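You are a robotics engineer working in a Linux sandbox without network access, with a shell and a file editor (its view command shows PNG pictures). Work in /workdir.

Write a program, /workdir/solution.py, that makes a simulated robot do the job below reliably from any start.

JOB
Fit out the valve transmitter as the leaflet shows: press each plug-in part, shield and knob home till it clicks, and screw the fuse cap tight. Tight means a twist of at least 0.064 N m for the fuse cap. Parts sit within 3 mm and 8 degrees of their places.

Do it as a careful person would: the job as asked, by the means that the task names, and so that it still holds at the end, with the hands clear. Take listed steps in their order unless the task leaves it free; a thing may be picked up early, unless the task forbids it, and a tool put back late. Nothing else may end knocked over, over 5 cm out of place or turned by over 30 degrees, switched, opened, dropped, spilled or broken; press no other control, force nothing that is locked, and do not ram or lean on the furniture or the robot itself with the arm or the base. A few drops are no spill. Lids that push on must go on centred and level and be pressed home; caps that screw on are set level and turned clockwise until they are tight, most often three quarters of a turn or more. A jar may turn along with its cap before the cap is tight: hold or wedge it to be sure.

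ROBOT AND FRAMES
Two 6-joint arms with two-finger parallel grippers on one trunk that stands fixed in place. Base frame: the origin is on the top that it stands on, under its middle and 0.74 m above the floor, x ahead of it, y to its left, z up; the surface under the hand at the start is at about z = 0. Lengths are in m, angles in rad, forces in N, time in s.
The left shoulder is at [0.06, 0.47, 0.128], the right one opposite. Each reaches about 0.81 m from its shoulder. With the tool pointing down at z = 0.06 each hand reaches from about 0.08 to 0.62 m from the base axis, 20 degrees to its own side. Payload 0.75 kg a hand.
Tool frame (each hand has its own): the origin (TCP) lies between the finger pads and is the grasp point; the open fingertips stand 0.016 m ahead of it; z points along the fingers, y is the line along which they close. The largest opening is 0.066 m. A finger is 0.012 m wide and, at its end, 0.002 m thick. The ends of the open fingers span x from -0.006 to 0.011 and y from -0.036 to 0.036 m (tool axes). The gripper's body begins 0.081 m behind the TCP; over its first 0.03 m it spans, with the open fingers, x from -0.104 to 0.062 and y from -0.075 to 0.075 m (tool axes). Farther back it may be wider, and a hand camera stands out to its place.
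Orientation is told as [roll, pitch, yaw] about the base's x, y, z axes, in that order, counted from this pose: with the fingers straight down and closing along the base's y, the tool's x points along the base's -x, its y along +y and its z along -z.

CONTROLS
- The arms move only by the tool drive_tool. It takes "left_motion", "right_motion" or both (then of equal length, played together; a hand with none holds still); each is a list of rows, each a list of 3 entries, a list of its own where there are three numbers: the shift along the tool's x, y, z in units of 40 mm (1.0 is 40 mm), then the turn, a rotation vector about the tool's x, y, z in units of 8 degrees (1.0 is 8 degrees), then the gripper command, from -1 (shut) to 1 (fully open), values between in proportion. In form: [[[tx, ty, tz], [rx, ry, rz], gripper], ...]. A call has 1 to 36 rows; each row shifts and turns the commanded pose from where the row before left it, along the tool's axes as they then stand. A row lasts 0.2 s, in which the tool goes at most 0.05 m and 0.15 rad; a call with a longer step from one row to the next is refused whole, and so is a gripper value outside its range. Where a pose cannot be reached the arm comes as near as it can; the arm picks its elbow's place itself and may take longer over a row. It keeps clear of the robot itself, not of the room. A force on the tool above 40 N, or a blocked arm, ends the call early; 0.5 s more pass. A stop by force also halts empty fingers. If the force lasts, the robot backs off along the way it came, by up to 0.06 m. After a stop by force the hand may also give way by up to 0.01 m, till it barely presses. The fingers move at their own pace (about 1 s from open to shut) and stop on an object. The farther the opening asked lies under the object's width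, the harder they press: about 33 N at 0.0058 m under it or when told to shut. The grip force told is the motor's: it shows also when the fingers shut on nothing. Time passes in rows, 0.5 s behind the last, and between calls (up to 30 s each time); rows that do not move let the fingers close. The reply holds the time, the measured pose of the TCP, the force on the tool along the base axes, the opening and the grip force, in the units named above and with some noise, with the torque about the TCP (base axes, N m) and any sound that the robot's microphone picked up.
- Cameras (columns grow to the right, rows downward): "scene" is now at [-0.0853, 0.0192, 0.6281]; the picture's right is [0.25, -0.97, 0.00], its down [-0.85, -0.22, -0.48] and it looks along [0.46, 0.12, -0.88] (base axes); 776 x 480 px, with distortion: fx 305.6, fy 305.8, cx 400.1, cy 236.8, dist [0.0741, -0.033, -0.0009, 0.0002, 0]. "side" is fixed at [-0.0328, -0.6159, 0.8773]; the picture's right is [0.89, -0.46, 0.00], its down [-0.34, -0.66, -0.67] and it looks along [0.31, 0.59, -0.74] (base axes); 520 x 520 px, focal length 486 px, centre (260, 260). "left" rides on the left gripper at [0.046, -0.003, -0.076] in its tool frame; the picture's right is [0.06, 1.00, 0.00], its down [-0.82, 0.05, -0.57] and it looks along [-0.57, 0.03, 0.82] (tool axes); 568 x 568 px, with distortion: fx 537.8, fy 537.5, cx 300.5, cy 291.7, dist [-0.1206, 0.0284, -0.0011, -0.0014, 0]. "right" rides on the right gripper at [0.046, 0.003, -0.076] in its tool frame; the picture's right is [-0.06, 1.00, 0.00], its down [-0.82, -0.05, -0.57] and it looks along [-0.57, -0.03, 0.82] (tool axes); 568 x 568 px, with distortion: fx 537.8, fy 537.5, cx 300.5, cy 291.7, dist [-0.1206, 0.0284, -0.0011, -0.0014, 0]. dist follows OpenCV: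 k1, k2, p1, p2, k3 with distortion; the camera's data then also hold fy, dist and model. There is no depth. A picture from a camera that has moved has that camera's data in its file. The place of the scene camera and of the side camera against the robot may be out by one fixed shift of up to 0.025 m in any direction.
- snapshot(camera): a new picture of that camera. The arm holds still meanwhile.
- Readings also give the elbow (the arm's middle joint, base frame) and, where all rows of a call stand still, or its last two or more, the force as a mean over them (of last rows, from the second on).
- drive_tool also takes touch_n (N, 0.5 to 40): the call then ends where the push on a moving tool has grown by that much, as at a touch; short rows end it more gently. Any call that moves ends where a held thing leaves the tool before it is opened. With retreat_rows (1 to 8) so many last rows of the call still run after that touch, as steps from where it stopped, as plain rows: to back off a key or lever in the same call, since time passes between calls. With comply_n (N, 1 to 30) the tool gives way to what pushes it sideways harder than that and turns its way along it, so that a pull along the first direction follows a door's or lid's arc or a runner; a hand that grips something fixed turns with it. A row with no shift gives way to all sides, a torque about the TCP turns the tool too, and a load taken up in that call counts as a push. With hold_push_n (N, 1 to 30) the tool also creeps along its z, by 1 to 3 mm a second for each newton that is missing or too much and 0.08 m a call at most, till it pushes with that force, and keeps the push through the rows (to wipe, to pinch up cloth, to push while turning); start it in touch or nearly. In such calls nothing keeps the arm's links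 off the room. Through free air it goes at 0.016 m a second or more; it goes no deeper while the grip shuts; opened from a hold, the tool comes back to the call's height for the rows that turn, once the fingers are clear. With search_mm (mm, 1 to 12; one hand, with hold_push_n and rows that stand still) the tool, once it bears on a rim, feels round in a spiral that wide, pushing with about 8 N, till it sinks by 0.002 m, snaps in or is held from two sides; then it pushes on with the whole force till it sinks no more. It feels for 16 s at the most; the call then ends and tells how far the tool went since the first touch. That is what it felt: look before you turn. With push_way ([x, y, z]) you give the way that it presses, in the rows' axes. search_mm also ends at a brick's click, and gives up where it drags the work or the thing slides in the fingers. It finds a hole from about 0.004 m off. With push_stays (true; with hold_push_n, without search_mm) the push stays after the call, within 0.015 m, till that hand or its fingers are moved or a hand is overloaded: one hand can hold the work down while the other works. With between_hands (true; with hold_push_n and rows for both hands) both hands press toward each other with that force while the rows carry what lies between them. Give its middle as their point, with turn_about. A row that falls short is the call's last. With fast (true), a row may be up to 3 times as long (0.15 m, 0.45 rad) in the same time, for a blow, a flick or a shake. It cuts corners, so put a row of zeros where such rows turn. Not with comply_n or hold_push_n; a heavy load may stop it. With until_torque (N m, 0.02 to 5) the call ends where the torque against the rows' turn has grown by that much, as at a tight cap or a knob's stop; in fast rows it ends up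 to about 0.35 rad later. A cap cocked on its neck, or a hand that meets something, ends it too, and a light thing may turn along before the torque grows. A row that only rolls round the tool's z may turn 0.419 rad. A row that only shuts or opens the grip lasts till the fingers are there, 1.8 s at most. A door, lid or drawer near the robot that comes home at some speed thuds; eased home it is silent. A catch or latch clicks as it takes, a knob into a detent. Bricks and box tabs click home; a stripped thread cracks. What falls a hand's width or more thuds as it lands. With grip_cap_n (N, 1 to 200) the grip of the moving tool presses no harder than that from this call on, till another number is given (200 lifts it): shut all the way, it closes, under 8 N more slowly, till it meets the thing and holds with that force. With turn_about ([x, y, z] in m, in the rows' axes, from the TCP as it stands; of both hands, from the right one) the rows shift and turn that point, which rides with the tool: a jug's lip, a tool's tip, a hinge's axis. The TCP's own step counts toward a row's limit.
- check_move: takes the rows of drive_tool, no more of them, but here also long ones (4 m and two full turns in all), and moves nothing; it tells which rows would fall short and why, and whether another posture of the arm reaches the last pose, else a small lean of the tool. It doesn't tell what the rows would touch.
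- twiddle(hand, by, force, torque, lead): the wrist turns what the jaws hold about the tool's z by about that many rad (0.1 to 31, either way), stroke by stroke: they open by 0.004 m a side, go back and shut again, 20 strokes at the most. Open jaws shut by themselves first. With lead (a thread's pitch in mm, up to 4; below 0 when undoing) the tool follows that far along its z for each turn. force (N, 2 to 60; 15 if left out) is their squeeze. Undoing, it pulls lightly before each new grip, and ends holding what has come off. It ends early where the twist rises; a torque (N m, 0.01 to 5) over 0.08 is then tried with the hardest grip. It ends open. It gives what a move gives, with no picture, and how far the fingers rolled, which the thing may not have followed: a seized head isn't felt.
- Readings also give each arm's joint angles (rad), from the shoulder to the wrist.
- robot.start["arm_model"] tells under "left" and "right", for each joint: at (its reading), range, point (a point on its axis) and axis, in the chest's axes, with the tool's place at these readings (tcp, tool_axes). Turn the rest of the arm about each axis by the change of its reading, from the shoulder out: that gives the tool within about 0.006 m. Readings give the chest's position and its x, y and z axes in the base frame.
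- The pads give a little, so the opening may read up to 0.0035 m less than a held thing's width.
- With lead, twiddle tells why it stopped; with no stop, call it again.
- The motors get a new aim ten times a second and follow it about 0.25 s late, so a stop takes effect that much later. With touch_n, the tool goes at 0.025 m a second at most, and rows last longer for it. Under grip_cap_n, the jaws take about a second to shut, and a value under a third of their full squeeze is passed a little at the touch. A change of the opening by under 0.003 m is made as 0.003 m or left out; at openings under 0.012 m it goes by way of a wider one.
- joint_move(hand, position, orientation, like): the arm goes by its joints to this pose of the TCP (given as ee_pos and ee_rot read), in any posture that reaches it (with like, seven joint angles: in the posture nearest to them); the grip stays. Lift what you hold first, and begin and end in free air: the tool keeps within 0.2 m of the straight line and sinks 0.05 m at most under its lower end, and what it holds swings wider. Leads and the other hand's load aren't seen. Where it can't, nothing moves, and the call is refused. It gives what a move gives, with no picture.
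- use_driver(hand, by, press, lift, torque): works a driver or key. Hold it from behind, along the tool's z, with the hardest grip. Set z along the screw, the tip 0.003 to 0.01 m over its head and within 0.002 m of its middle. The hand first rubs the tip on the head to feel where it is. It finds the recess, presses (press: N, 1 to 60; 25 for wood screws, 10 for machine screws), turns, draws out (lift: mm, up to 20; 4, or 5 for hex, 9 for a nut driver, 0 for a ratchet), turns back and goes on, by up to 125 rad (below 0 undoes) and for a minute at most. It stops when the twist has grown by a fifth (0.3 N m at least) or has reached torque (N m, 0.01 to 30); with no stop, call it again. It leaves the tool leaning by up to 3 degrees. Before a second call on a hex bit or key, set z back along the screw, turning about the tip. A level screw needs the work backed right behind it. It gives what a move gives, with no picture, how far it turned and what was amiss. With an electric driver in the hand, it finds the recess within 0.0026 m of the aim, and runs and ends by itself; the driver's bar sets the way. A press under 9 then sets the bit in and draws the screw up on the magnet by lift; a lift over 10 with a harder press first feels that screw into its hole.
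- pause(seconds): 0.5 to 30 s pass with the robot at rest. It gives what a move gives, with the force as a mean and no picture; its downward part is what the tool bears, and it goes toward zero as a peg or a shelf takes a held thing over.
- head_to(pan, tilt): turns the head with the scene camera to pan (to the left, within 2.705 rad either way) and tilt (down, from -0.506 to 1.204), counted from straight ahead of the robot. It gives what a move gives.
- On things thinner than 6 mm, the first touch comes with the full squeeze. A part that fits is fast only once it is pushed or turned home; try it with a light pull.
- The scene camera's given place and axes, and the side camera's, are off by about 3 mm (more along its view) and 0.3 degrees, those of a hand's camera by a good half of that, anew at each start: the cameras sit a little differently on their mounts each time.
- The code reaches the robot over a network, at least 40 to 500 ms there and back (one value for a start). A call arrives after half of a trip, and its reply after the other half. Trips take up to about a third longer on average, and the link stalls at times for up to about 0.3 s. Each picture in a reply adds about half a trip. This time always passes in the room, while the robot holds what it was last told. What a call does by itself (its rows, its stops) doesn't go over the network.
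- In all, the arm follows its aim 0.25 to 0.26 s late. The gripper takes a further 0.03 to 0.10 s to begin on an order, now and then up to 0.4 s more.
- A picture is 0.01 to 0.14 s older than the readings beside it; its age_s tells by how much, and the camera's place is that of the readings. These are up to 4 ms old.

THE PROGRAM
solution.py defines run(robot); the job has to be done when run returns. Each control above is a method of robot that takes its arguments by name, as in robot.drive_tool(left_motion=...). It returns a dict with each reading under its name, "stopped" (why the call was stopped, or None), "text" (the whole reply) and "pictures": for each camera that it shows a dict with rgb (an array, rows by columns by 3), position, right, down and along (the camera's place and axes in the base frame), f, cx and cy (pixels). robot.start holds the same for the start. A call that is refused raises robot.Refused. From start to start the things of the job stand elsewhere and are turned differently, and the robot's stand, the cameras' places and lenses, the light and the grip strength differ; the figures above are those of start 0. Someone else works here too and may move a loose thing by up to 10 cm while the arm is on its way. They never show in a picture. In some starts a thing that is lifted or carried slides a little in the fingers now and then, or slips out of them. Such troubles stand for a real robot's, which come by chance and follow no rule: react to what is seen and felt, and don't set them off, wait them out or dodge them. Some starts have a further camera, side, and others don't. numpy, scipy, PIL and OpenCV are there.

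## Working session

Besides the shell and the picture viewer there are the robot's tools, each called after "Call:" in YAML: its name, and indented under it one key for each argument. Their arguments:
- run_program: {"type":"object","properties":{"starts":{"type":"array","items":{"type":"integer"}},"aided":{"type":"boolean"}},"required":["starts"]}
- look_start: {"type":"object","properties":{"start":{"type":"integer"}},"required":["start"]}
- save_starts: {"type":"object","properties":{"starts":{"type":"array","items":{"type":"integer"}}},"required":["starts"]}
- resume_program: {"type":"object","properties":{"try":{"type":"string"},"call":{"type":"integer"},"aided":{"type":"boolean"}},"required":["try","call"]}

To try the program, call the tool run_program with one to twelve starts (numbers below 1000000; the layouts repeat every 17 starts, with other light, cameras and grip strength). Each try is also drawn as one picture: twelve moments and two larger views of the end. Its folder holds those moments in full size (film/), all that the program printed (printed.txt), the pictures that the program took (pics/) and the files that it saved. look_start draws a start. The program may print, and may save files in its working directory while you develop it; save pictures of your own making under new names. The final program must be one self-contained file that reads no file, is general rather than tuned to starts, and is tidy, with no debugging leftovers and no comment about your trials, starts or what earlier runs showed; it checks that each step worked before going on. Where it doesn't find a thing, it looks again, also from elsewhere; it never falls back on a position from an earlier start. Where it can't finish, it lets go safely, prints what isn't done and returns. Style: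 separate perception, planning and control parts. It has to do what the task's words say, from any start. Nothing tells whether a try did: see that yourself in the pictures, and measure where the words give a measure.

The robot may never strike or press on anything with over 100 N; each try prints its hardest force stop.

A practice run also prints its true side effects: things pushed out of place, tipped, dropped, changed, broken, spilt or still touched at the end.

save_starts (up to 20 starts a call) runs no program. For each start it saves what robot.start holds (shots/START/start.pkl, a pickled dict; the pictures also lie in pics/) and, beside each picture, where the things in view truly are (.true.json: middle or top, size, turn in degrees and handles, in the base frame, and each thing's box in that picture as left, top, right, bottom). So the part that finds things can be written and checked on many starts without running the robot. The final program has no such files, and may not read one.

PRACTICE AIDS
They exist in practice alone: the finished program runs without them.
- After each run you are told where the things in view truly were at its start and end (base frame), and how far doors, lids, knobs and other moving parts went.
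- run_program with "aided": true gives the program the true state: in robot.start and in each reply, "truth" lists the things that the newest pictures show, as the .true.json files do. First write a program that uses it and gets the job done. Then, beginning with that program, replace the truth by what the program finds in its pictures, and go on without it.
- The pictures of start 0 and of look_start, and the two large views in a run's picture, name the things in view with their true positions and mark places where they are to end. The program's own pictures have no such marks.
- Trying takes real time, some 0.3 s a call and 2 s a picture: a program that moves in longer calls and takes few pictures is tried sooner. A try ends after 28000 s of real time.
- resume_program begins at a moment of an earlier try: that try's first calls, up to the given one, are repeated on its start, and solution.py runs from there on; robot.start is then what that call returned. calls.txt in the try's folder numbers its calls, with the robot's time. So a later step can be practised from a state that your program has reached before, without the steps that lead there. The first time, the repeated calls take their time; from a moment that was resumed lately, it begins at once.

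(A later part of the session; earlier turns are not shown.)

```bash
cd /workdir && ls -la . src dev && wc -l src/*.py
```

```text
.:
total 100
drwxr-xr-x  9 agent agent  4096 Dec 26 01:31 .
drwxr-xr-x 22 root  root   4096 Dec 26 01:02 ..
drwxr-xr-x  3 agent agent  4096 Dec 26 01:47 dev
drwxr-xr-x  2 agent agent  4096 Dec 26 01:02 pics
drwxr-xr-x 15 agent agent  4096 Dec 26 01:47 runs
drwxr-xr-x 19 agent agent  4096 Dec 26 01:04 shots
-rw-r--r--  1 agent agent 57896 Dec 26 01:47 solution.py
drwxr-xr-x  2 agent agent  4096 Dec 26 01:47 src
drwxr-xr-x  3 agent agent  4096 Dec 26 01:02 start0
drwxr-xr-x  2 agent agent  4096 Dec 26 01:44 tmp

dev:
total 176
drwxr-xr-x 3 agent agent  4096 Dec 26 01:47 .
drwxr-xr-x 9 agent agent  4096 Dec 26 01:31 ..
drwxr-xr-x 2 agent agent  4096 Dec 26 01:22 __pycache__
-rw-r--r-- 1 agent agent  1158 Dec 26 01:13 ba.py
-rw-r--r-- 1 agent agent  1152 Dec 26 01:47 build.py
-rw-r--r-- 1 agent agent   747 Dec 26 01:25 cal1.py
-rw-r--r-- 1 agent agent  1901 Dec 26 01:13 chas.py
-rw-r--r-- 1 agent agent  2499 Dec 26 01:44 data.py
-rw-r--r-- 1 agent agent  6804 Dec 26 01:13 edge.py
-rw-r--r-- 1 agent agent  4059 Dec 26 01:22 kin.py
-rw-r--r-- 1 agent agent 57394 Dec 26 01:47 lib.py
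-rw-r--r-- 1 agent agent  1373 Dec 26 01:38 mont.py
-rw-r--r-- 1 agent agent   537 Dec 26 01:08 rec.py
-rw-r--r-- 1 agent agent   509 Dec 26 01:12 t1.py
-rw-r--r-- 1 agent agent  1371 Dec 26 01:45 t10.py
-rw-r--r-- 1 agent agent  2163 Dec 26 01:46 t11.py
-rw-r--r-- 1 agent agent   712 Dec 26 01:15 t2.py
-rw-r--r-- 1 agent agent  1500 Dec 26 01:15 t3.py
-rw-r--r-- 1 agent agent   867 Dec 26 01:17 t4.py
-rw-r--r-- 1 agent agent   995 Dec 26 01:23 t5.py
-rw-r--r-- 1 agent agent  1319 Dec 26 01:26 t6.py
-rw-r--r-- 1 agent agent  4284 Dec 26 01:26 t7.py
-rw-r--r-- 1 agent agent  2233 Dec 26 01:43 t8.py
-rw-r--r-- 1 agent agent  1296 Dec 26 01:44 t9.py
-rw-r--r-- 1 agent agent  1983 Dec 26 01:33 x1.py
-rw-r--r-- 1 agent agent  1067 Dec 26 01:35 x2.py
-rw-r--r-- 1 agent agent  3351 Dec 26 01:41 x3.py
-rw-r--r-- 1 agent agent   429 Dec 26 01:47 x4.py

src:
total 88
drwxr-xr-x 2 agent agent 4096 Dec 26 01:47 .
drwxr-xr-x 9 agent agent 4096 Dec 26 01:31 ..
-rw-r--r-- 1 agent agent 3891 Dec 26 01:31 a_geometry.py
-rw-r--r-- 1 agent agent 5339 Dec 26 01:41 b_robot.py
-rw-r--r-- 1 agent agent 5322 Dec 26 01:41 c_outline.py
-rw-r--r-- 1 agent agent 4303 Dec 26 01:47 d_chassis.py
-rw-r--r-- 1 agent agent 9223 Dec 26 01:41 f_vision.py
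-rw-r--r-- 1 agent agent 6518 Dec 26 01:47 h_calibration.py
-rw-r--r-- 1 agent agent 2184 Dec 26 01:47 k_bench.py
-rw-r--r-- 1 agent agent 6765 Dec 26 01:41 m_paths.py
-rw-r--r-- 1 agent agent 3241 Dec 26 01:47 n_views.py
-rw-r--r-- 1 agent agent 4314 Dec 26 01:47 r_arm.py
-rw-r--r-- 1 agent agent 6097 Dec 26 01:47 t_crew.py
  113 src/a_geometry.py
  115 src/b_robot.py
   99 src/c_outline.py
   96 src/d_chassis.py
  184 src/f_vision.py
  127 src/h_calibration.py
   48 src/k_bench.py
  145 src/m_paths.py
   72 src/n_views.py
   98 src/r_arm.py
  126 src/t_crew.py
 1223 total
```

```bash
cd /workdir && cat src/a_geometry.py src/b_robot.py
```

```text
"""Fits out the valve transmitter with both arms.

Parts of the program: geometry, descriptions of the robot and of the things,
perception, planning, control, and the job that ties them together.
Lengths are in metres and angles in radians, except in tables marked as mm.
"""
import itertools
from dataclasses import dataclass, field

import cv2
import numpy as np
from scipy.optimize import least_squares, linear_sum_assignment
from scipy.spatial.transform import Rotation

MM = 0.001
DEG = np.pi / 180
X, Y, Z = range(3)
UP = np.array([0.0, 0.0, 1.0])


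# ======================================================================
# Geometry: poses are 4 x 4 matrices, and may be stacked
# ======================================================================

def shift(x=0.0, y=0.0, z=0.0):
    x, y, z = np.broadcast_arrays(x, y, z)
    pose = np.tile(np.eye(4), x.shape + (1, 1))
    pose[..., 0, 3], pose[..., 1, 3], pose[..., 2, 3] = x, y, z
    return pose


def spin(axis, angle):
    angle = np.asarray(angle, float)
    i, j = (axis + 1) % 3, (axis + 2) % 3
    pose = np.tile(np.eye(4), angle.shape + (1, 1))
    pose[..., i, i] = pose[..., j, j] = np.cos(angle)
    pose[..., j, i] = np.sin(angle)
    pose[..., i, j] = -np.sin(angle)
    return pose


def make_pose(axes, place):
    pose = np.eye(4)
    pose[:3, :3], pose[:3, 3] = axes, place
    return pose


def inverse(pose):
    result = np.zeros_like(pose)
    result[..., :3, :3] = np.swapaxes(pose[..., :3, :3], -1, -2)
    result[..., :3, 3:] = -result[..., :3, :3] @ pose[..., :3, 3:]
    result[..., 3, 3] = 1
    return result


def move_points(pose, points):
    """Points (n, 3) carried by a pose, or by each pose of a stack."""
    return points @ np.swapaxes(pose[..., :3, :3], -1, -2) + pose[..., None, :3, 3]


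def from_vector(vector):
    """The pose for a shift and a rotation vector, six numbers in all."""
    return make_pose(cv2.Rodrigues(np.array(vector[3:], float))[0], vector[:3])


def to_vector(pose):
    return np.r_[pose[:3, 3], Rotation.from_matrix(pose[:3, :3]).as_rotvec()]


def unit(vector):
    return vector / (np.linalg.norm(vector, axis=-1, keepdims=True) + 1e-12)


def angle_between(a, b):
    return np.arctan2(np.linalg.norm(np.cross(a, b)), np.dot(a, b))


def aligned(pose, axis, direction, about=None):
    """The pose turned the shortest way until one of its axes lies along a direction."""
    about = pose[:3, 3] if about is None else about
    turn = unit(np.cross(pose[:3, axis], direction)) * angle_between(pose[:3, axis], direction)
    return shift(*about) @ from_vector(np.r_[0, 0, 0, turn]) @ shift(*-about) @ pose


def blend(start, end, share):
    """The pose a share of the straight way from start to end."""
    return start @ from_vector(share * to_vector(inverse(start) @ end))


class Solid:
    """A box, or a cylinder round its own z axis, that the arms keep clear of."""

    def __init__(self, pose, half, is_round=False):
        self.pose, self.half, self.is_round = pose, np.array(half, float), is_round
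        self.extent = np.abs(pose[:3, :3]) @ self.half

    @classmethod
    def box(cls, frame, xs, ys, zs):
        bounds = np.array([xs, ys, zs])
        return cls(frame @ shift(*bounds.mean(1)), np.abs(bounds[:, 1] - bounds[:, 0]) / 2)

    @classmethod
    def post(cls, frame, radius, bottom, top):
        return cls(frame @ shift(z=(bottom + top) / 2), (radius, radius, (top - bottom) / 2), True)

    def distance(self, points):
        """Signed distance of points from the surface."""
        local = np.abs((points - self.pose[:3, 3]) @ self.pose[:3, :3])
        if self.is_round:
            beyond = np.stack([np.hypot(local[..., 0], local[..., 1]), local[..., 2]], -1) - self.half[1:]
        else:
            beyond = local - self.half
        return np.linalg.norm(np.maximum(beyond, 0), axis=-1) + np.minimum(beyond.max(-1), 0)


# ======================================================================
# The robot: kinematics and outline
# ======================================================================

SIDES = ("left", "right")
OTHER_SIDE = {"left": "right", "right": "left"}
SHOULDER = {"left": np.array([0.06, 0.47, 0.128]), "right": np.array([0.06, -0.47, 0.128])}
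JOINT_SIGN = {"left": np.array([-1.0, 1, 1, -1, 1, -1]), "right": np.ones(6)}
ELBOW = (0.05955, 0.0, 0.3)
FOREARM = 0.3
HAND = 0.1997
FULL_OPENING = 0.066
FINGERS_DOWN = np.diag([-1.0, 1.0, -1.0, 1.0])
# The wrist is only ever bent one way, so that no path crosses its straight posture.
JOINT_RANGE = {
    "left": np.array([(-1.32, -1.3, 0.3, -3.0, 0.25, -3.0), (1.1, 1.18, 2.95, 3.0, 2.17, 3.0)]),
    "right": np.array([(-1.1, -1.3, 0.3, -3.0, 0.25, -3.0), (1.32, 1.18, 2.95, 3.0, 2.17, 3.0)])}


def link_poses(side, q):
    """Poses of the upper arm, the forearm and the tool at joint angles q (..., 6)."""
    upper = shift(*SHOULDER[side]) @ spin(Z, q[..., 0]) @ spin(Y, q[..., 1])
    fore = upper @ shift(*ELBOW) @ spin(Y, q[..., 2] - np.pi / 2)
    wrist = fore @ shift(x=FOREARM) @ spin(X, q[..., 3]) @ spin(Y, q[..., 4]) @ spin(X, q[..., 5])
    return upper, fore, wrist @ shift(x=HAND) @ spin(Y, np.pi / 2)


def tool_pose(side, q):
    return link_poses(side, q)[2]


def solve_joints(side, tool):
    """Joint angles for tool poses; nan where the wrist is out of reach."""
    wrist = tool[..., :3, 3] - HAND * tool[..., :3, Z] - SHOULDER[side]
    out = np.hypot(wrist[..., 0], wrist[..., 1])
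    span = np.hypot(out, wrist[..., 2])
    upper, slant = np.hypot(ELBOW[0], ELBOW[2]), np.arctan2(ELBOW[0], ELBOW[2])
    with np.errstate(invalid="ignore", divide="ignore"):
        at_shoulder = np.arccos((upper ** 2 + span ** 2 - FOREARM ** 2) / (2 * upper * span))
        at_elbow = np.arccos((upper ** 2 + FOREARM ** 2 - span ** 2) / (2 * upper * FOREARM))
        waist = np.arctan2(wrist[..., 1], wrist[..., 0])
        shoulder = np.pi / 2 - np.arctan2(wrist[..., 2], out) - at_shoulder - slant
        elbow = np.pi - at_elbow + slant
        rest = inverse(spin(Z, waist) @ spin(Y, shoulder + elbow - np.pi / 2)) @ tool @ spin(Y, -np.pi / 2)
        return np.stack([waist, shoulder, elbow, np.arctan2(rest[..., 1, 0], -rest[..., 2, 0]),
                         np.arccos(np.clip(rest[..., 0, 0], -1, 1)),
                         np.arctan2(rest[..., 0, 1], rest[..., 0, 2])], -1)


def joint_axes(side, q):
    """Direction of each joint's axis, and a point on it."""
    upper, fore, tool = link_poses(side, q)
    wrist = (fore @ shift(x=FOREARM))[:3, 3]
    pitch = (fore @ spin(X, q[3]))[:3, Y]
    axes = np.array([UP, upper[:3, Y], fore[:3, Y], fore[:3, X], pitch, tool[:3, Z]])
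    return axes, np.array([upper[:3, 3], upper[:3, 3], fore[:3, 3], wrist, wrist, wrist])


def jacobian(side, q, point):
    """Shift of a point on the tool, and the tool's turn, per radian of each joint."""
    axes, origins = joint_axes(side, q)
    return np.c_[np.cross(axes, point - origins), axes].T


def gravity_torque(side, q):
    upper, fore, tool = link_poses(side, q)
    axes, origins = joint_axes(side, q)
    links = ((0.79, upper @ (0.02, 0, 0.2, 1), 2), (0.85, fore @ (0.2, 0, 0, 1), 3),
             (0.75, tool @ (-0.008, 0, -0.105, 1), 6))
    torque = np.zeros(6)
    for mass, centre, carriers in links:
        moments = np.cross(centre[:3] - origins, -9.81 * mass * UP)
        torque[:carriers] += (moments * axes).sum(1)[:carriers]
    return torque


def ball_row(start, end, count, radius):
    return np.c_[np.linspace(start, end, count), np.full(count, radius)]


# A finger's cross-sections in the tool frame (mm): z, least x, most x, thickness.
FINGER = np.array([(16, -6, 11, 2), (12, -6, 11.5, 3.8), (8, -6, 12, 5.5), (4, -6.5, 12.5, 7.3), (0, -7, 13, 9),
                   (-5, -9.5, 14, 11), (-11, -12, 15, 14), (-20, -17, 17, 18), (-30, -22, 22, 22),
                   (-41, -28, 27, 26), (-55, -30, 30, 27), (-70, -30, 30, 27)]) * MM
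# Balls (x, y, z, radius) that cover the links, with the clearance they are to keep.
UPPER_ARM_BALLS = ball_row((0, 0, 0.11), (0, 0, 0.29), 5, 0.052)
FOREARM_BALLS = np.r_[ball_row((0, 0, 0), (0.06, 0, 0), 2, 0.06), ball_row((0.11, 0, 0), (0.3, 0, 0), 6, 0.047)]
GRIPPER_BALLS = np.concatenate([
    ball_row((-0.014, -0.066, -0.087), (-0.014, 0.066, -0.087), 8, 0.019),
    ball_row((0.012, -0.066, -0.087), (0.012, 0.066, -0.087), 8, 0.019),
    ball_row((0.054, 0, -0.085), (0.03, 0, -0.1), 2, 0.02),
    ball_row((-0.093, -0.012, -0.106), (-0.093, 0.012, -0.106), 2, 0.022),
    ball_row((-0.082, 0, -0.124), (-0.05, 0, -0.122), 2, 0.034),
    ball_row((-0.01, 0, -0.12), (0, 0, -0.17), 3, 0.04)])


def finger_balls(opening):
    rows = []
    for z, least, most, thickness in FINGER:
        radius = thickness / 2
        for sign in (-1, 1):
            y = sign * (opening / 2 + radius)
            ends = (least + radius, y, min(z, 0.015)), (most - radius, y, min(z, 0.015))
            rows.append(ball_row(*ends, 3, radius))
    return np.concatenate(rows)


def base_solids(side):
    foot = shift(*SHOULDER[side][:2])
    return [Solid.post(foot, 0.115, 0, 0.035), Solid.post(foot, 0.093, 0, 0.18)]


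POLE_SOLIDS = [Solid.post(shift(), 0.06, 0, 0.05), Solid.post(shift(), 0.04, 0, 0.8)]
```

```bash
cd /workdir && cat src/c_outline.py src/d_chassis.py src/f_vision.py
```

```text
# ======================================================================
# Outlines: the edges that a thing shows to a camera (built in mm)
# ======================================================================

def shares(count):
    return (np.arange(count) + 1) / (count + 1)


class Outline:
    """Sample points on sharp edges, round flanks and bevels, and the bodies that hide them."""

    def __init__(self):
        self.edges = np.zeros((0, 6))
        self.flanks = np.zeros((0, 5))
        self.bevels = np.zeros((0, 13))
        self.tubes = np.zeros((0, 6))
        self.boxes = np.zeros((0, 2, 3))

    def circle(self, x, y, z, radius, count=24):
        angle = (np.arange(count) + 0.5) * 2 * np.pi / count
        c, s, zero = np.cos(angle), np.sin(angle), np.zeros(count)
        self.edges = np.r_[self.edges, np.c_[np.c_[x + radius * c, y + radius * s, z + zero] * MM, -s, c, zero]]

    def line(self, start, end, count):
        run = np.subtract(end, start)
        points = (start + shares(count)[:, None] * run) * MM
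        self.edges = np.r_[self.edges, np.c_[points, np.tile(unit(run), (count, 1))]]

    def rectangle(self, x, y, z, half_x, half_y, spacing=4):
        for sign in (-1, 1):
            self.line((x - half_x, y + sign * half_y, z), (x + half_x, y + sign * half_y, z), int(2 * half_x / spacing))
            self.line((x + sign * half_x, y - half_y, z), (x + sign * half_x, y + half_y, z), int(2 * half_y / spacing))

    def flank(self, x, y, lower, upper, count):
        """The side of a cone between two (radius, height) pairs."""
        (r0, z0), (r1, z1) = lower, upper
        rows = [np.r_[np.array([x, y, z0 + t * (z1 - z0), r0 + t * (r1 - r0)]) * MM, (r1 - r0) / (z1 - z0)]
                for t in shares(count)]
        self.flanks = np.r_[self.flanks, rows]

    def tube(self, x, y, bottom, top, inner, outer):
        self.tubes = np.r_[self.tubes, [np.array([x, y, bottom, top, inner, outer]) * MM]]

    def box(self, low, high):
        self.boxes = np.r_[self.boxes, [np.array([low, high]) * MM]]

    def block(self, low, high, radius, spacing):
        """A box with rounded edges."""
        low, high, axes, rows = np.array(low, float), np.array(high, float), np.eye(3), []
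        self.box(low + 0.3 * radius, high - 0.3 * radius)
        for k, a, b in itertools.product(range(3), (-1, 1), (-1, 1)):
            first, second = a * axes[(k + 1) % 3], b * axes[(k + 2) % 3]
            for t in shares(int((high[k] - low[k]) / spacing)):
                point = (low + high) / 2 + (first + second) * ((high - low) / 2 - radius)
                point[k] = low[k] + t * (high[k] - low[k])
                rows.append(np.r_[point * MM, axes[k], first, second, radius * MM])
        self.bevels = np.r_[self.bevels, rows]

    def seen_from(self, eye):
        """Points and directions of the edges that are in sight from a place in the thing's frame."""
        points, directions = [self.edges[:, :3]], [self.edges[:, 3:]]
        x, y, z, radius, slope = self.flanks.T
        grazing = (radius + slope * (eye[Z] - z)) / np.hypot(eye[X] - x, eye[Y] - y)
        for sign in (-1, 1):
            angle = np.arctan2(eye[Y] - y, eye[X] - x) + sign * np.arccos(np.clip(grazing, -1, 1))
            c, s, shows = np.cos(angle), np.sin(angle), np.abs(grazing) < 1
            points.append(np.c_[x + radius * c, y + radius * s, z][shows])
            directions.append(np.c_[slope * c, slope * s, np.ones(len(c))][shows])
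        centre, along, first, second, radius = np.split(self.bevels, [3, 6, 9, 12], axis=1)
        normal = unit(np.cross(along, eye - centre))
        normal *= np.sign((normal * (first + second)).sum(1))[:, None]
        shows = ((normal * first).sum(1) > 0) & ((normal * second).sum(1) > 0)
        points = np.concatenate(points + [(centre + radius * normal)[shows]])
        directions = np.concatenate(directions + [along[shows]])
        shows = ~self.hides(points, eye)
        return points[shows], directions[shows]

    def hides(self, points, eye, slack=0.15 * MM):
        """Which points lie behind this thing; a negative slack counts near misses too."""
        ray = eye - points
        ray[np.abs(ray) < 1e-9] = 1e-9
        hidden = np.zeros(len(points), bool)
        if len(self.tubes):
            x, y, bottom, top, inner, outer = self.tubes.T
            px, py, pz = points[:, :1] - x, points[:, 1:2] - y, points[:, 2:]
            dx, dy, dz = ray[:, :1], ray[:, 1:2], ray[:, 2:]
            a, b = (bottom + slack - pz) / dz, (top - slack - pz) / dz
            enter, leave = np.maximum(np.minimum(a, b), 0), np.minimum(np.maximum(a, b), 1)
            nearest = np.clip(-(px * dx + py * dy) / (dx * dx + dy * dy), enter, leave)
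            least, at_entry, at_exit = (np.hypot(px + t * dx, py + t * dy) for t in (nearest, enter, leave))
            in_wall = (least < outer - slack) & (np.maximum(at_entry, at_exit) > inner + slack)
            hidden |= ((leave > enter) & in_wall).any(1)
        if len(self.boxes):
            a = (self.boxes[:, 0] + slack - points[:, None]) / ray[:, None]
            b = (self.boxes[:, 1] - slack - points[:, None]) / ray[:, None]
            hidden |= (np.maximum(np.minimum(a, b).max(2), 0) < np.minimum(np.maximum(a, b).min(2), 1)).any(1)
        return hidden


# ======================================================================
# The transmitter, in mm: x to the back, y to the left, z up from its top
# ======================================================================

DECK_HEIGHT = 0.05
CHAMFER = 1.45
BODY = (-94.8, -149.9, -44.3), (94.8, 149.9, 0)
TRANSFORMER = (29.7, 63, -2), (74.8, 136.6, 60)
TRANSFORMER_BELLS = (18.3, 72.8, 10), (86.3, 126.8, 50)
# x, y, outer radius, inner radius, height
COIL_SOCKET = (56, -114, 18.85, 15.35, 17)
OUTPUT_SOCKETS = [(56, y, 20.55, 16.7, 19) for y in (18, -48)]
SMALL_SOCKETS = [(-6, y, 13.5, 10.85, 16) for y in (18, -40, -98)]
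FUSE_HOLDER = (-12, 124, 8.9, 5.5, 21.9)
SHAFTS = [(-64, y, 3, 0, 15) for y in (-50, -112)]
ROUND_SOCKETS = [COIL_SOCKET, *OUTPUT_SOCKETS, *SMALL_SOCKETS, FUSE_HOLDER]
# x, y, inner half sizes along x and y, wall, height
RELAY_SOCKET = (-12, 72, 14.35, 14.35, 3.05, 12.8)
CRYSTAL_SOCKETS = {colour: (-62, y, 4.85, 9.85, 3.1, 10) for colour, y in (("red", 118), ("yellow", 68), ("blue", 18))}
SQUARE_SOCKETS = [RELAY_SOCKET, *CRYSTAL_SOCKETS.values()]


def chassis_outline():
    outline = Outline()
    outline.block(*BODY, 3, 8)
    outline.block(*TRANSFORMER, 4.7, 5.5)
    outline.box(*TRANSFORMER_BELLS)
    for x, y, outer, inner, height in ROUND_SOCKETS:
        for z, radius in ((height, outer), (height - CHAMFER, inner), (0, outer), (0, inner)):
            outline.circle(x, y, z, radius, int(1.7 * outer))
        outline.flank(x, y, (outer, 0), (outer, height), 3)
        outline.tube(x, y, 0, height - CHAMFER, inner, outer)
        outline.tube(x, y, 0, height, inner + CHAMFER, outer)
    for x, y, half_x, half_y, wall, height in SQUARE_SOCKETS:
        for z, grown in ((height, wall), (height - CHAMFER, 0), (0, wall), (0, 0)):
            outline.rectangle(x, y, z, half_x + grown, half_y + grown)
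        left, right, back, front = y + half_y + wall, y - half_y - wall, x + half_x + wall, x - half_x - wall
        for thickness, top in ((wall, height - CHAMFER), (wall - CHAMFER, height)):
            outline.box((front, right, 0), (front + thickness, left, top))
            outline.box((back - thickness, right, 0), (back, left, top))
            outline.box((front, right, 0), (back, right + thickness, top))
            outline.box((front, left - thickness, 0), (back, left, top))
    for x, y, radius, _, height in SHAFTS:
        outline.circle(x, y, height, radius, 8)
        outline.flank(x, y, (radius, 3), (radius, height), 3)
        outline.tube(x, y, 0, height, 0, radius)
    return outline


CHASSIS_OUTLINE = chassis_outline()

# What stands round the transmitter, in the same frame: corners of boxes.
RACKS = [((-72, 180, -50), (72, 330, -28.5)), ((-87, -359.5, -50), (17, -179.5, -33))]
WALLS = [((-700, 610, -50), (700, 900, 900)), ((395, -900, -50), (700, 900, 900))]
TABLE = (-330, -600), (380, 600)
# The leaflet's frame lies at the middle of its lower edge, x up the sheet.
LEAFLET_SIZE = 300, 420
LEAFLET_LEAN = 60 * DEG


def box_solid(frame, corners):
    return Solid.box(frame, *np.transpose(corners) * MM)


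def chassis_solids(chassis):
    boxes = [(BODY[0][:2] + (-50,), BODY[1]), TRANSFORMER, TRANSFORMER_BELLS, *RACKS, *WALLS]
    boxes += [((x - half_x - wall, y - half_y - wall, 0), (x + half_x + wall, y + half_y + wall, height))
              for x, y, half_x, half_y, wall, height in SQUARE_SOCKETS]
    posts = [Solid.post(chassis @ shift(x * MM, y * MM), outer * MM, 0, height * MM)
             for x, y, outer, _, height in ROUND_SOCKETS + SHAFTS]
    return [box_solid(chassis, corners) for corners in boxes] + posts


def leaflet_solid(leaflet, margin=4):
    length, width = LEAFLET_SIZE
    return box_solid(leaflet, ((-10, -width / 2 - margin, -170), (length + margin, width / 2 + margin, margin)))


def screen_outline(boxes):
    outline = Outline()
    for corners in boxes:
        outline.box(*corners)
    return outline


def leaflet_outline():
    length, width = LEAFLET_SIZE
    outline = screen_outline([((1, 1 - width / 2, -170), (length - 1, width / 2 - 1, -1))])
    outline.rectangle(length / 2, 0, 0, length / 2, width / 2, 6)
    return outline


LEAFLET_OUTLINE = leaflet_outline()
BULK_OUTLINE = screen_outline([(BODY[0][:2] + (-50,), BODY[1]), TRANSFORMER, TRANSFORMER_BELLS, *RACKS])


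# ======================================================================
# Perception: pictures, and fitting outlines to them
# ======================================================================

def camera_pose(data):
    axes = np.array([data["right"], data["down"], data["along"]]).T
    return make_pose(Rotation.from_matrix(axes).as_matrix(), data["position"])


class Picture:
    """One picture with its lens; `pose` is the best estimate of where the camera was."""

    def __init__(self, data, side=None, read_q=None, opening=None):
        self.side, self.read_q, self.opening = side, read_q, opening
        self.rgb = np.asarray(data["rgb"])
        self.pose = camera_pose(data)
        self.lens = np.array([[data["f"], 0, data["cx"]], [0, data.get("fy", data["f"]), data["cy"]], [0, 0, 1]])
        self.distortion = np.array(data.get("dist", np.zeros(5)), float)
        self.size = np.array(self.rgb.shape[1::-1])
        self.blocked = np.zeros(self.rgb.shape[:2], bool)
        self._tones = None

    @property
    def tones(self):
        """The colours on a scale on which noise is alike in light and shade."""
        if self._tones is None:
            self._tones = cv2.GaussianBlur(16 * np.sqrt(self.rgb.astype(np.float32) + 6), (0, 0), 0.8)
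        return self._tones

    def pixels(self, points):
        """Where points in the camera's frame show."""
        depth = np.maximum(points[..., Z], 1e-3)
        x, y = np.clip(points[..., X] / depth, -1.7, 1.7), np.clip(points[..., Y] / depth, -1.7, 1.7)
        k1, k2, p1, p2, k3 = self.distortion
        r = x * x + y * y
        gain = 1 + r * (k1 + r * (k2 + r * k3))
        bent = np.stack([x * gain + 2 * p1 * x * y + p2 * (r + 2 * x * x),
                         y * gain + 2 * p2 * x * y + p1 * (r + 2 * y * y)], -1)
        return bent * np.diag(self.lens)[:2] + self.lens[:2, 2]

    def project(self, points):
        """Where points in the base frame show."""
        return self.pixels((points - self.pose[:3, 3]) @ self.pose[:3, :3])

    def shows(self, pixels, border=3):
        """Which pixels are in the picture and not behind the fingers."""
        inside = ((pixels > border) & (pixels < self.size - 1 - border)).all(-1)
        index = np.clip(pixels, 0, self.size - 1).astype(int)
        return inside & ~self.blocked[index[..., 1], index[..., 0]]

    def block_fingers(self, mount, margin=1.2 * MM):
        mask = np.zeros(self.blocked.shape, np.uint8)
        for sign, pair in itertools.product((-1, 1), zip(FINGER, FINGER[1:])):
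            corners = np.array([(x, sign * (self.opening / 2 + y), z + margin) for z, least, most, thickness in pair
                                for x in (least - margin, most + margin) for y in (-margin / 2, thickness + margin)])
            seen = move_points(inverse(mount), corners)
            straight = seen[:, :2] / np.maximum(seen[:, 2:], 0.004)
            rim = cv2.convexHull(straight.astype(np.float32))[:, 0]
            rim = np.clip(np.linspace(rim, np.roll(rim, -1, 0), 8, axis=1).reshape(-1, 2), -0.8, 0.8)
            cv2.fillPoly(mask, [self.pixels(np.c_[rim, np.ones(len(rim))]).round().astype(np.int32)], 1)
        self.blocked = mask > 0


def edge_samples(picture, outline, pose, screens=()):
    """The visible edge points of a thing: in its own frame, as pixels, and their direction there.

    Screens are (outline, pose) pairs of other things that may stand in the way.
    """
    eye = inverse(pose) @ picture.pose[:, 3]
    points, directions = outline.seen_from(eye[:3])
    world = move_points(pose, points)
    pixels = picture.project(world)
    shows = picture.shows(pixels) & ((world - picture.pose[:3, 3]) @ picture.pose[:3, Z] > 0.02)
    for other, other_pose in screens:
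        into = inverse(other_pose)
        shows[shows] = ~other.hides(move_points(into, world[shows]), (into @ picture.pose[:, 3])[:3], -0.5 * MM)
    ahead = picture.project(move_points(pose, points[shows] + 1e-4 * directions[shows]))
    return points[shows], pixels[shows], unit(ahead - pixels[shows])


def sample_image(image, pixels):
    pixels = pixels.astype(np.float32)
    return cv2.remap(image, pixels[..., 0], pixels[..., 1], cv2.INTER_LINEAR, borderMode=cv2.BORDER_REPLICATE)


class EdgeMatch:
    """The edges in a picture that lie near those of an outline, and how they pull on its pose."""

    def __init__(self, picture, outline, pose, width, screens=()):
        points, pixels, tangents = edge_samples(picture, outline, pose, screens)
        self.width, self.count = width, len(points)
        if not self.count:
            return
        normals = np.c_[-tangents[:, 1], tangents[:, 0]]
        reach = int(3 * width + 2)
        across = pixels[:, None] + np.arange(-reach - 1, reach + 2)[:, None] * normals[:, None]
        profile = sum(sample_image(picture.tones, across + k * tangents[:, None]) for k in (-1.5, 0, 1.5)) / 3
        slope = np.linalg.norm(profile[:, 2:] - profile[:, :-2], axis=2) / 3.46
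        before, here, after = slope[:, :-2], slope[:, 1:-1], slope[:, 2:]
        peak = (here > before) & (here >= after) & (here > 1)
        nudge = 0.5 * (before - after) / np.minimum(before - 2 * here + after, -1e-6)
        self.offsets = np.arange(-reach + 1, reach) + np.where(peak, nudge, 0)
        self.strengths = np.where(peak, here / (here + 4), 0)
        view = inverse(picture.pose) @ pose
        seen = move_points(view, points)
        pull = np.c_[normals, -(normals * seen[:, :2]).sum(1) / seen[:, Z]] * picture.lens[0, 0] / seen[:, 2:]
        pull = pull @ view[:3, :3]
        self.jacobian = np.c_[pull, np.cross(points, pull)]

    def equations(self, change):
        """Information matrix and vector for a change of pose, and the share of edges that then agree."""
        misses = self.offsets - (self.jacobian @ change)[:, None]
        votes = self.strengths * np.exp(-0.5 * (misses / self.width) ** 2)
        total = votes.sum(1)
        trust = total / (total + 0.08)
        weighted = self.jacobian.T * trust / (2 * self.width) ** 2
        return weighted @ self.jacobian, weighted @ ((votes * self.offsets).sum(1) / (total + 1e-9)), trust.mean()


@dataclass
class Fit:
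    pose: np.ndarray
    agreement: float
    count: int
    information: np.ndarray


def fit_outline(picture, outline, guess, spread, widths=(3, 2, 1.5, 1, 0.8), screens=()):
    """Fits a thing's pose to one picture; spread is how far the guess may be off, in the thing's frame."""
    prior = np.diag(np.asarray(spread, float) ** -2)
    pose = guess
    for width in widths:
        match = EdgeMatch(picture, outline, pose, width, screens)
        if match.count < 8:
            return Fit(guess, 0.0, 0, np.zeros((6, 6)))
        drift, change = to_vector(inverse(guess) @ pose), np.zeros(6)
        for _ in range(5):
            matrix, vector, agreement = match.equations(change)
            change = np.linalg.solve(matrix + prior, vector - prior @ drift)
        pose = pose @ from_vector(change)
    return Fit(pose, agreement, match.count, matrix)


def edge_maps(picture, scale):
    """For each of eight directions, how much edge runs that way at each pixel of the shrunk picture."""
    tones = cv2.resize(picture.tones, None, fx=1 / scale, fy=1 / scale, interpolation=cv2.INTER_AREA)
    gx, gy = cv2.Sobel(tones, -1, 1, 0) / 8, cv2.Sobel(tones, -1, 0, 1) / 8
    blocked = cv2.resize(picture.blocked.astype(np.uint8), tones.shape[1::-1]) > 0
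    maps = []
    for angle in np.arange(8) * np.pi / 8:
        c, s = np.float32(np.cos(angle)), np.float32(np.sin(angle))
        edge = np.linalg.norm(gy * c - gx * s, axis=2) - 1.5 * np.linalg.norm(gx * c + gy * s, axis=2)
        edge = np.maximum(edge, 0)
        maps.append(cv2.GaussianBlur(np.where(blocked, np.float32(0.15), edge / (edge + 10)), (0, 0), 1.0))
    return np.array(maps)


def direction_bins(tangents):
    return np.round(np.arctan2(tangents[..., 1], tangents[..., 0]) / np.pi * 8).astype(int) % 8


def search_outline(picture, outline, guesses, reach):
    """Slides the outline over the picture, up to reach pixels from each guess; gives the best pose."""
    half = reach // 2
    maps = np.pad(edge_maps(picture, 2), ((0, 0), (half, half), (half, half)), constant_values=0.15)
    best = (-1, None)
    for guess in guesses:
        points, pixels, tangents = edge_samples(picture, outline, guess)
        if len(points) < 20:
            continue
        cells = np.round(pixels / 2 - 0.25).astype(int)
        score = sum(maps[k, y:y + 2 * half + 1, x:x + 2 * half + 1]
                    for (x, y), k in zip(cells, direction_bins(tangents))) / len(points)
        if score.max() > best[0]:
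            slide = 2 * (np.array(np.unravel_index(score.argmax(), score.shape))[::-1] - half)
            best = (score.max(), (guess, points, pixels + slide))
    if best[1] is None:
        return guesses[0]
    guess, points, pixels = best[1]
    seen = move_points(inverse(picture.pose) @ guess, points)
    _, turn, move = cv2.solvePnP(seen, pixels, picture.lens, picture.distortion, np.zeros(3), np.zeros(3), True)
    return picture.pose @ from_vector(np.r_[move.ravel(), turn.ravel()]) @ inverse(picture.pose) @ guess
```

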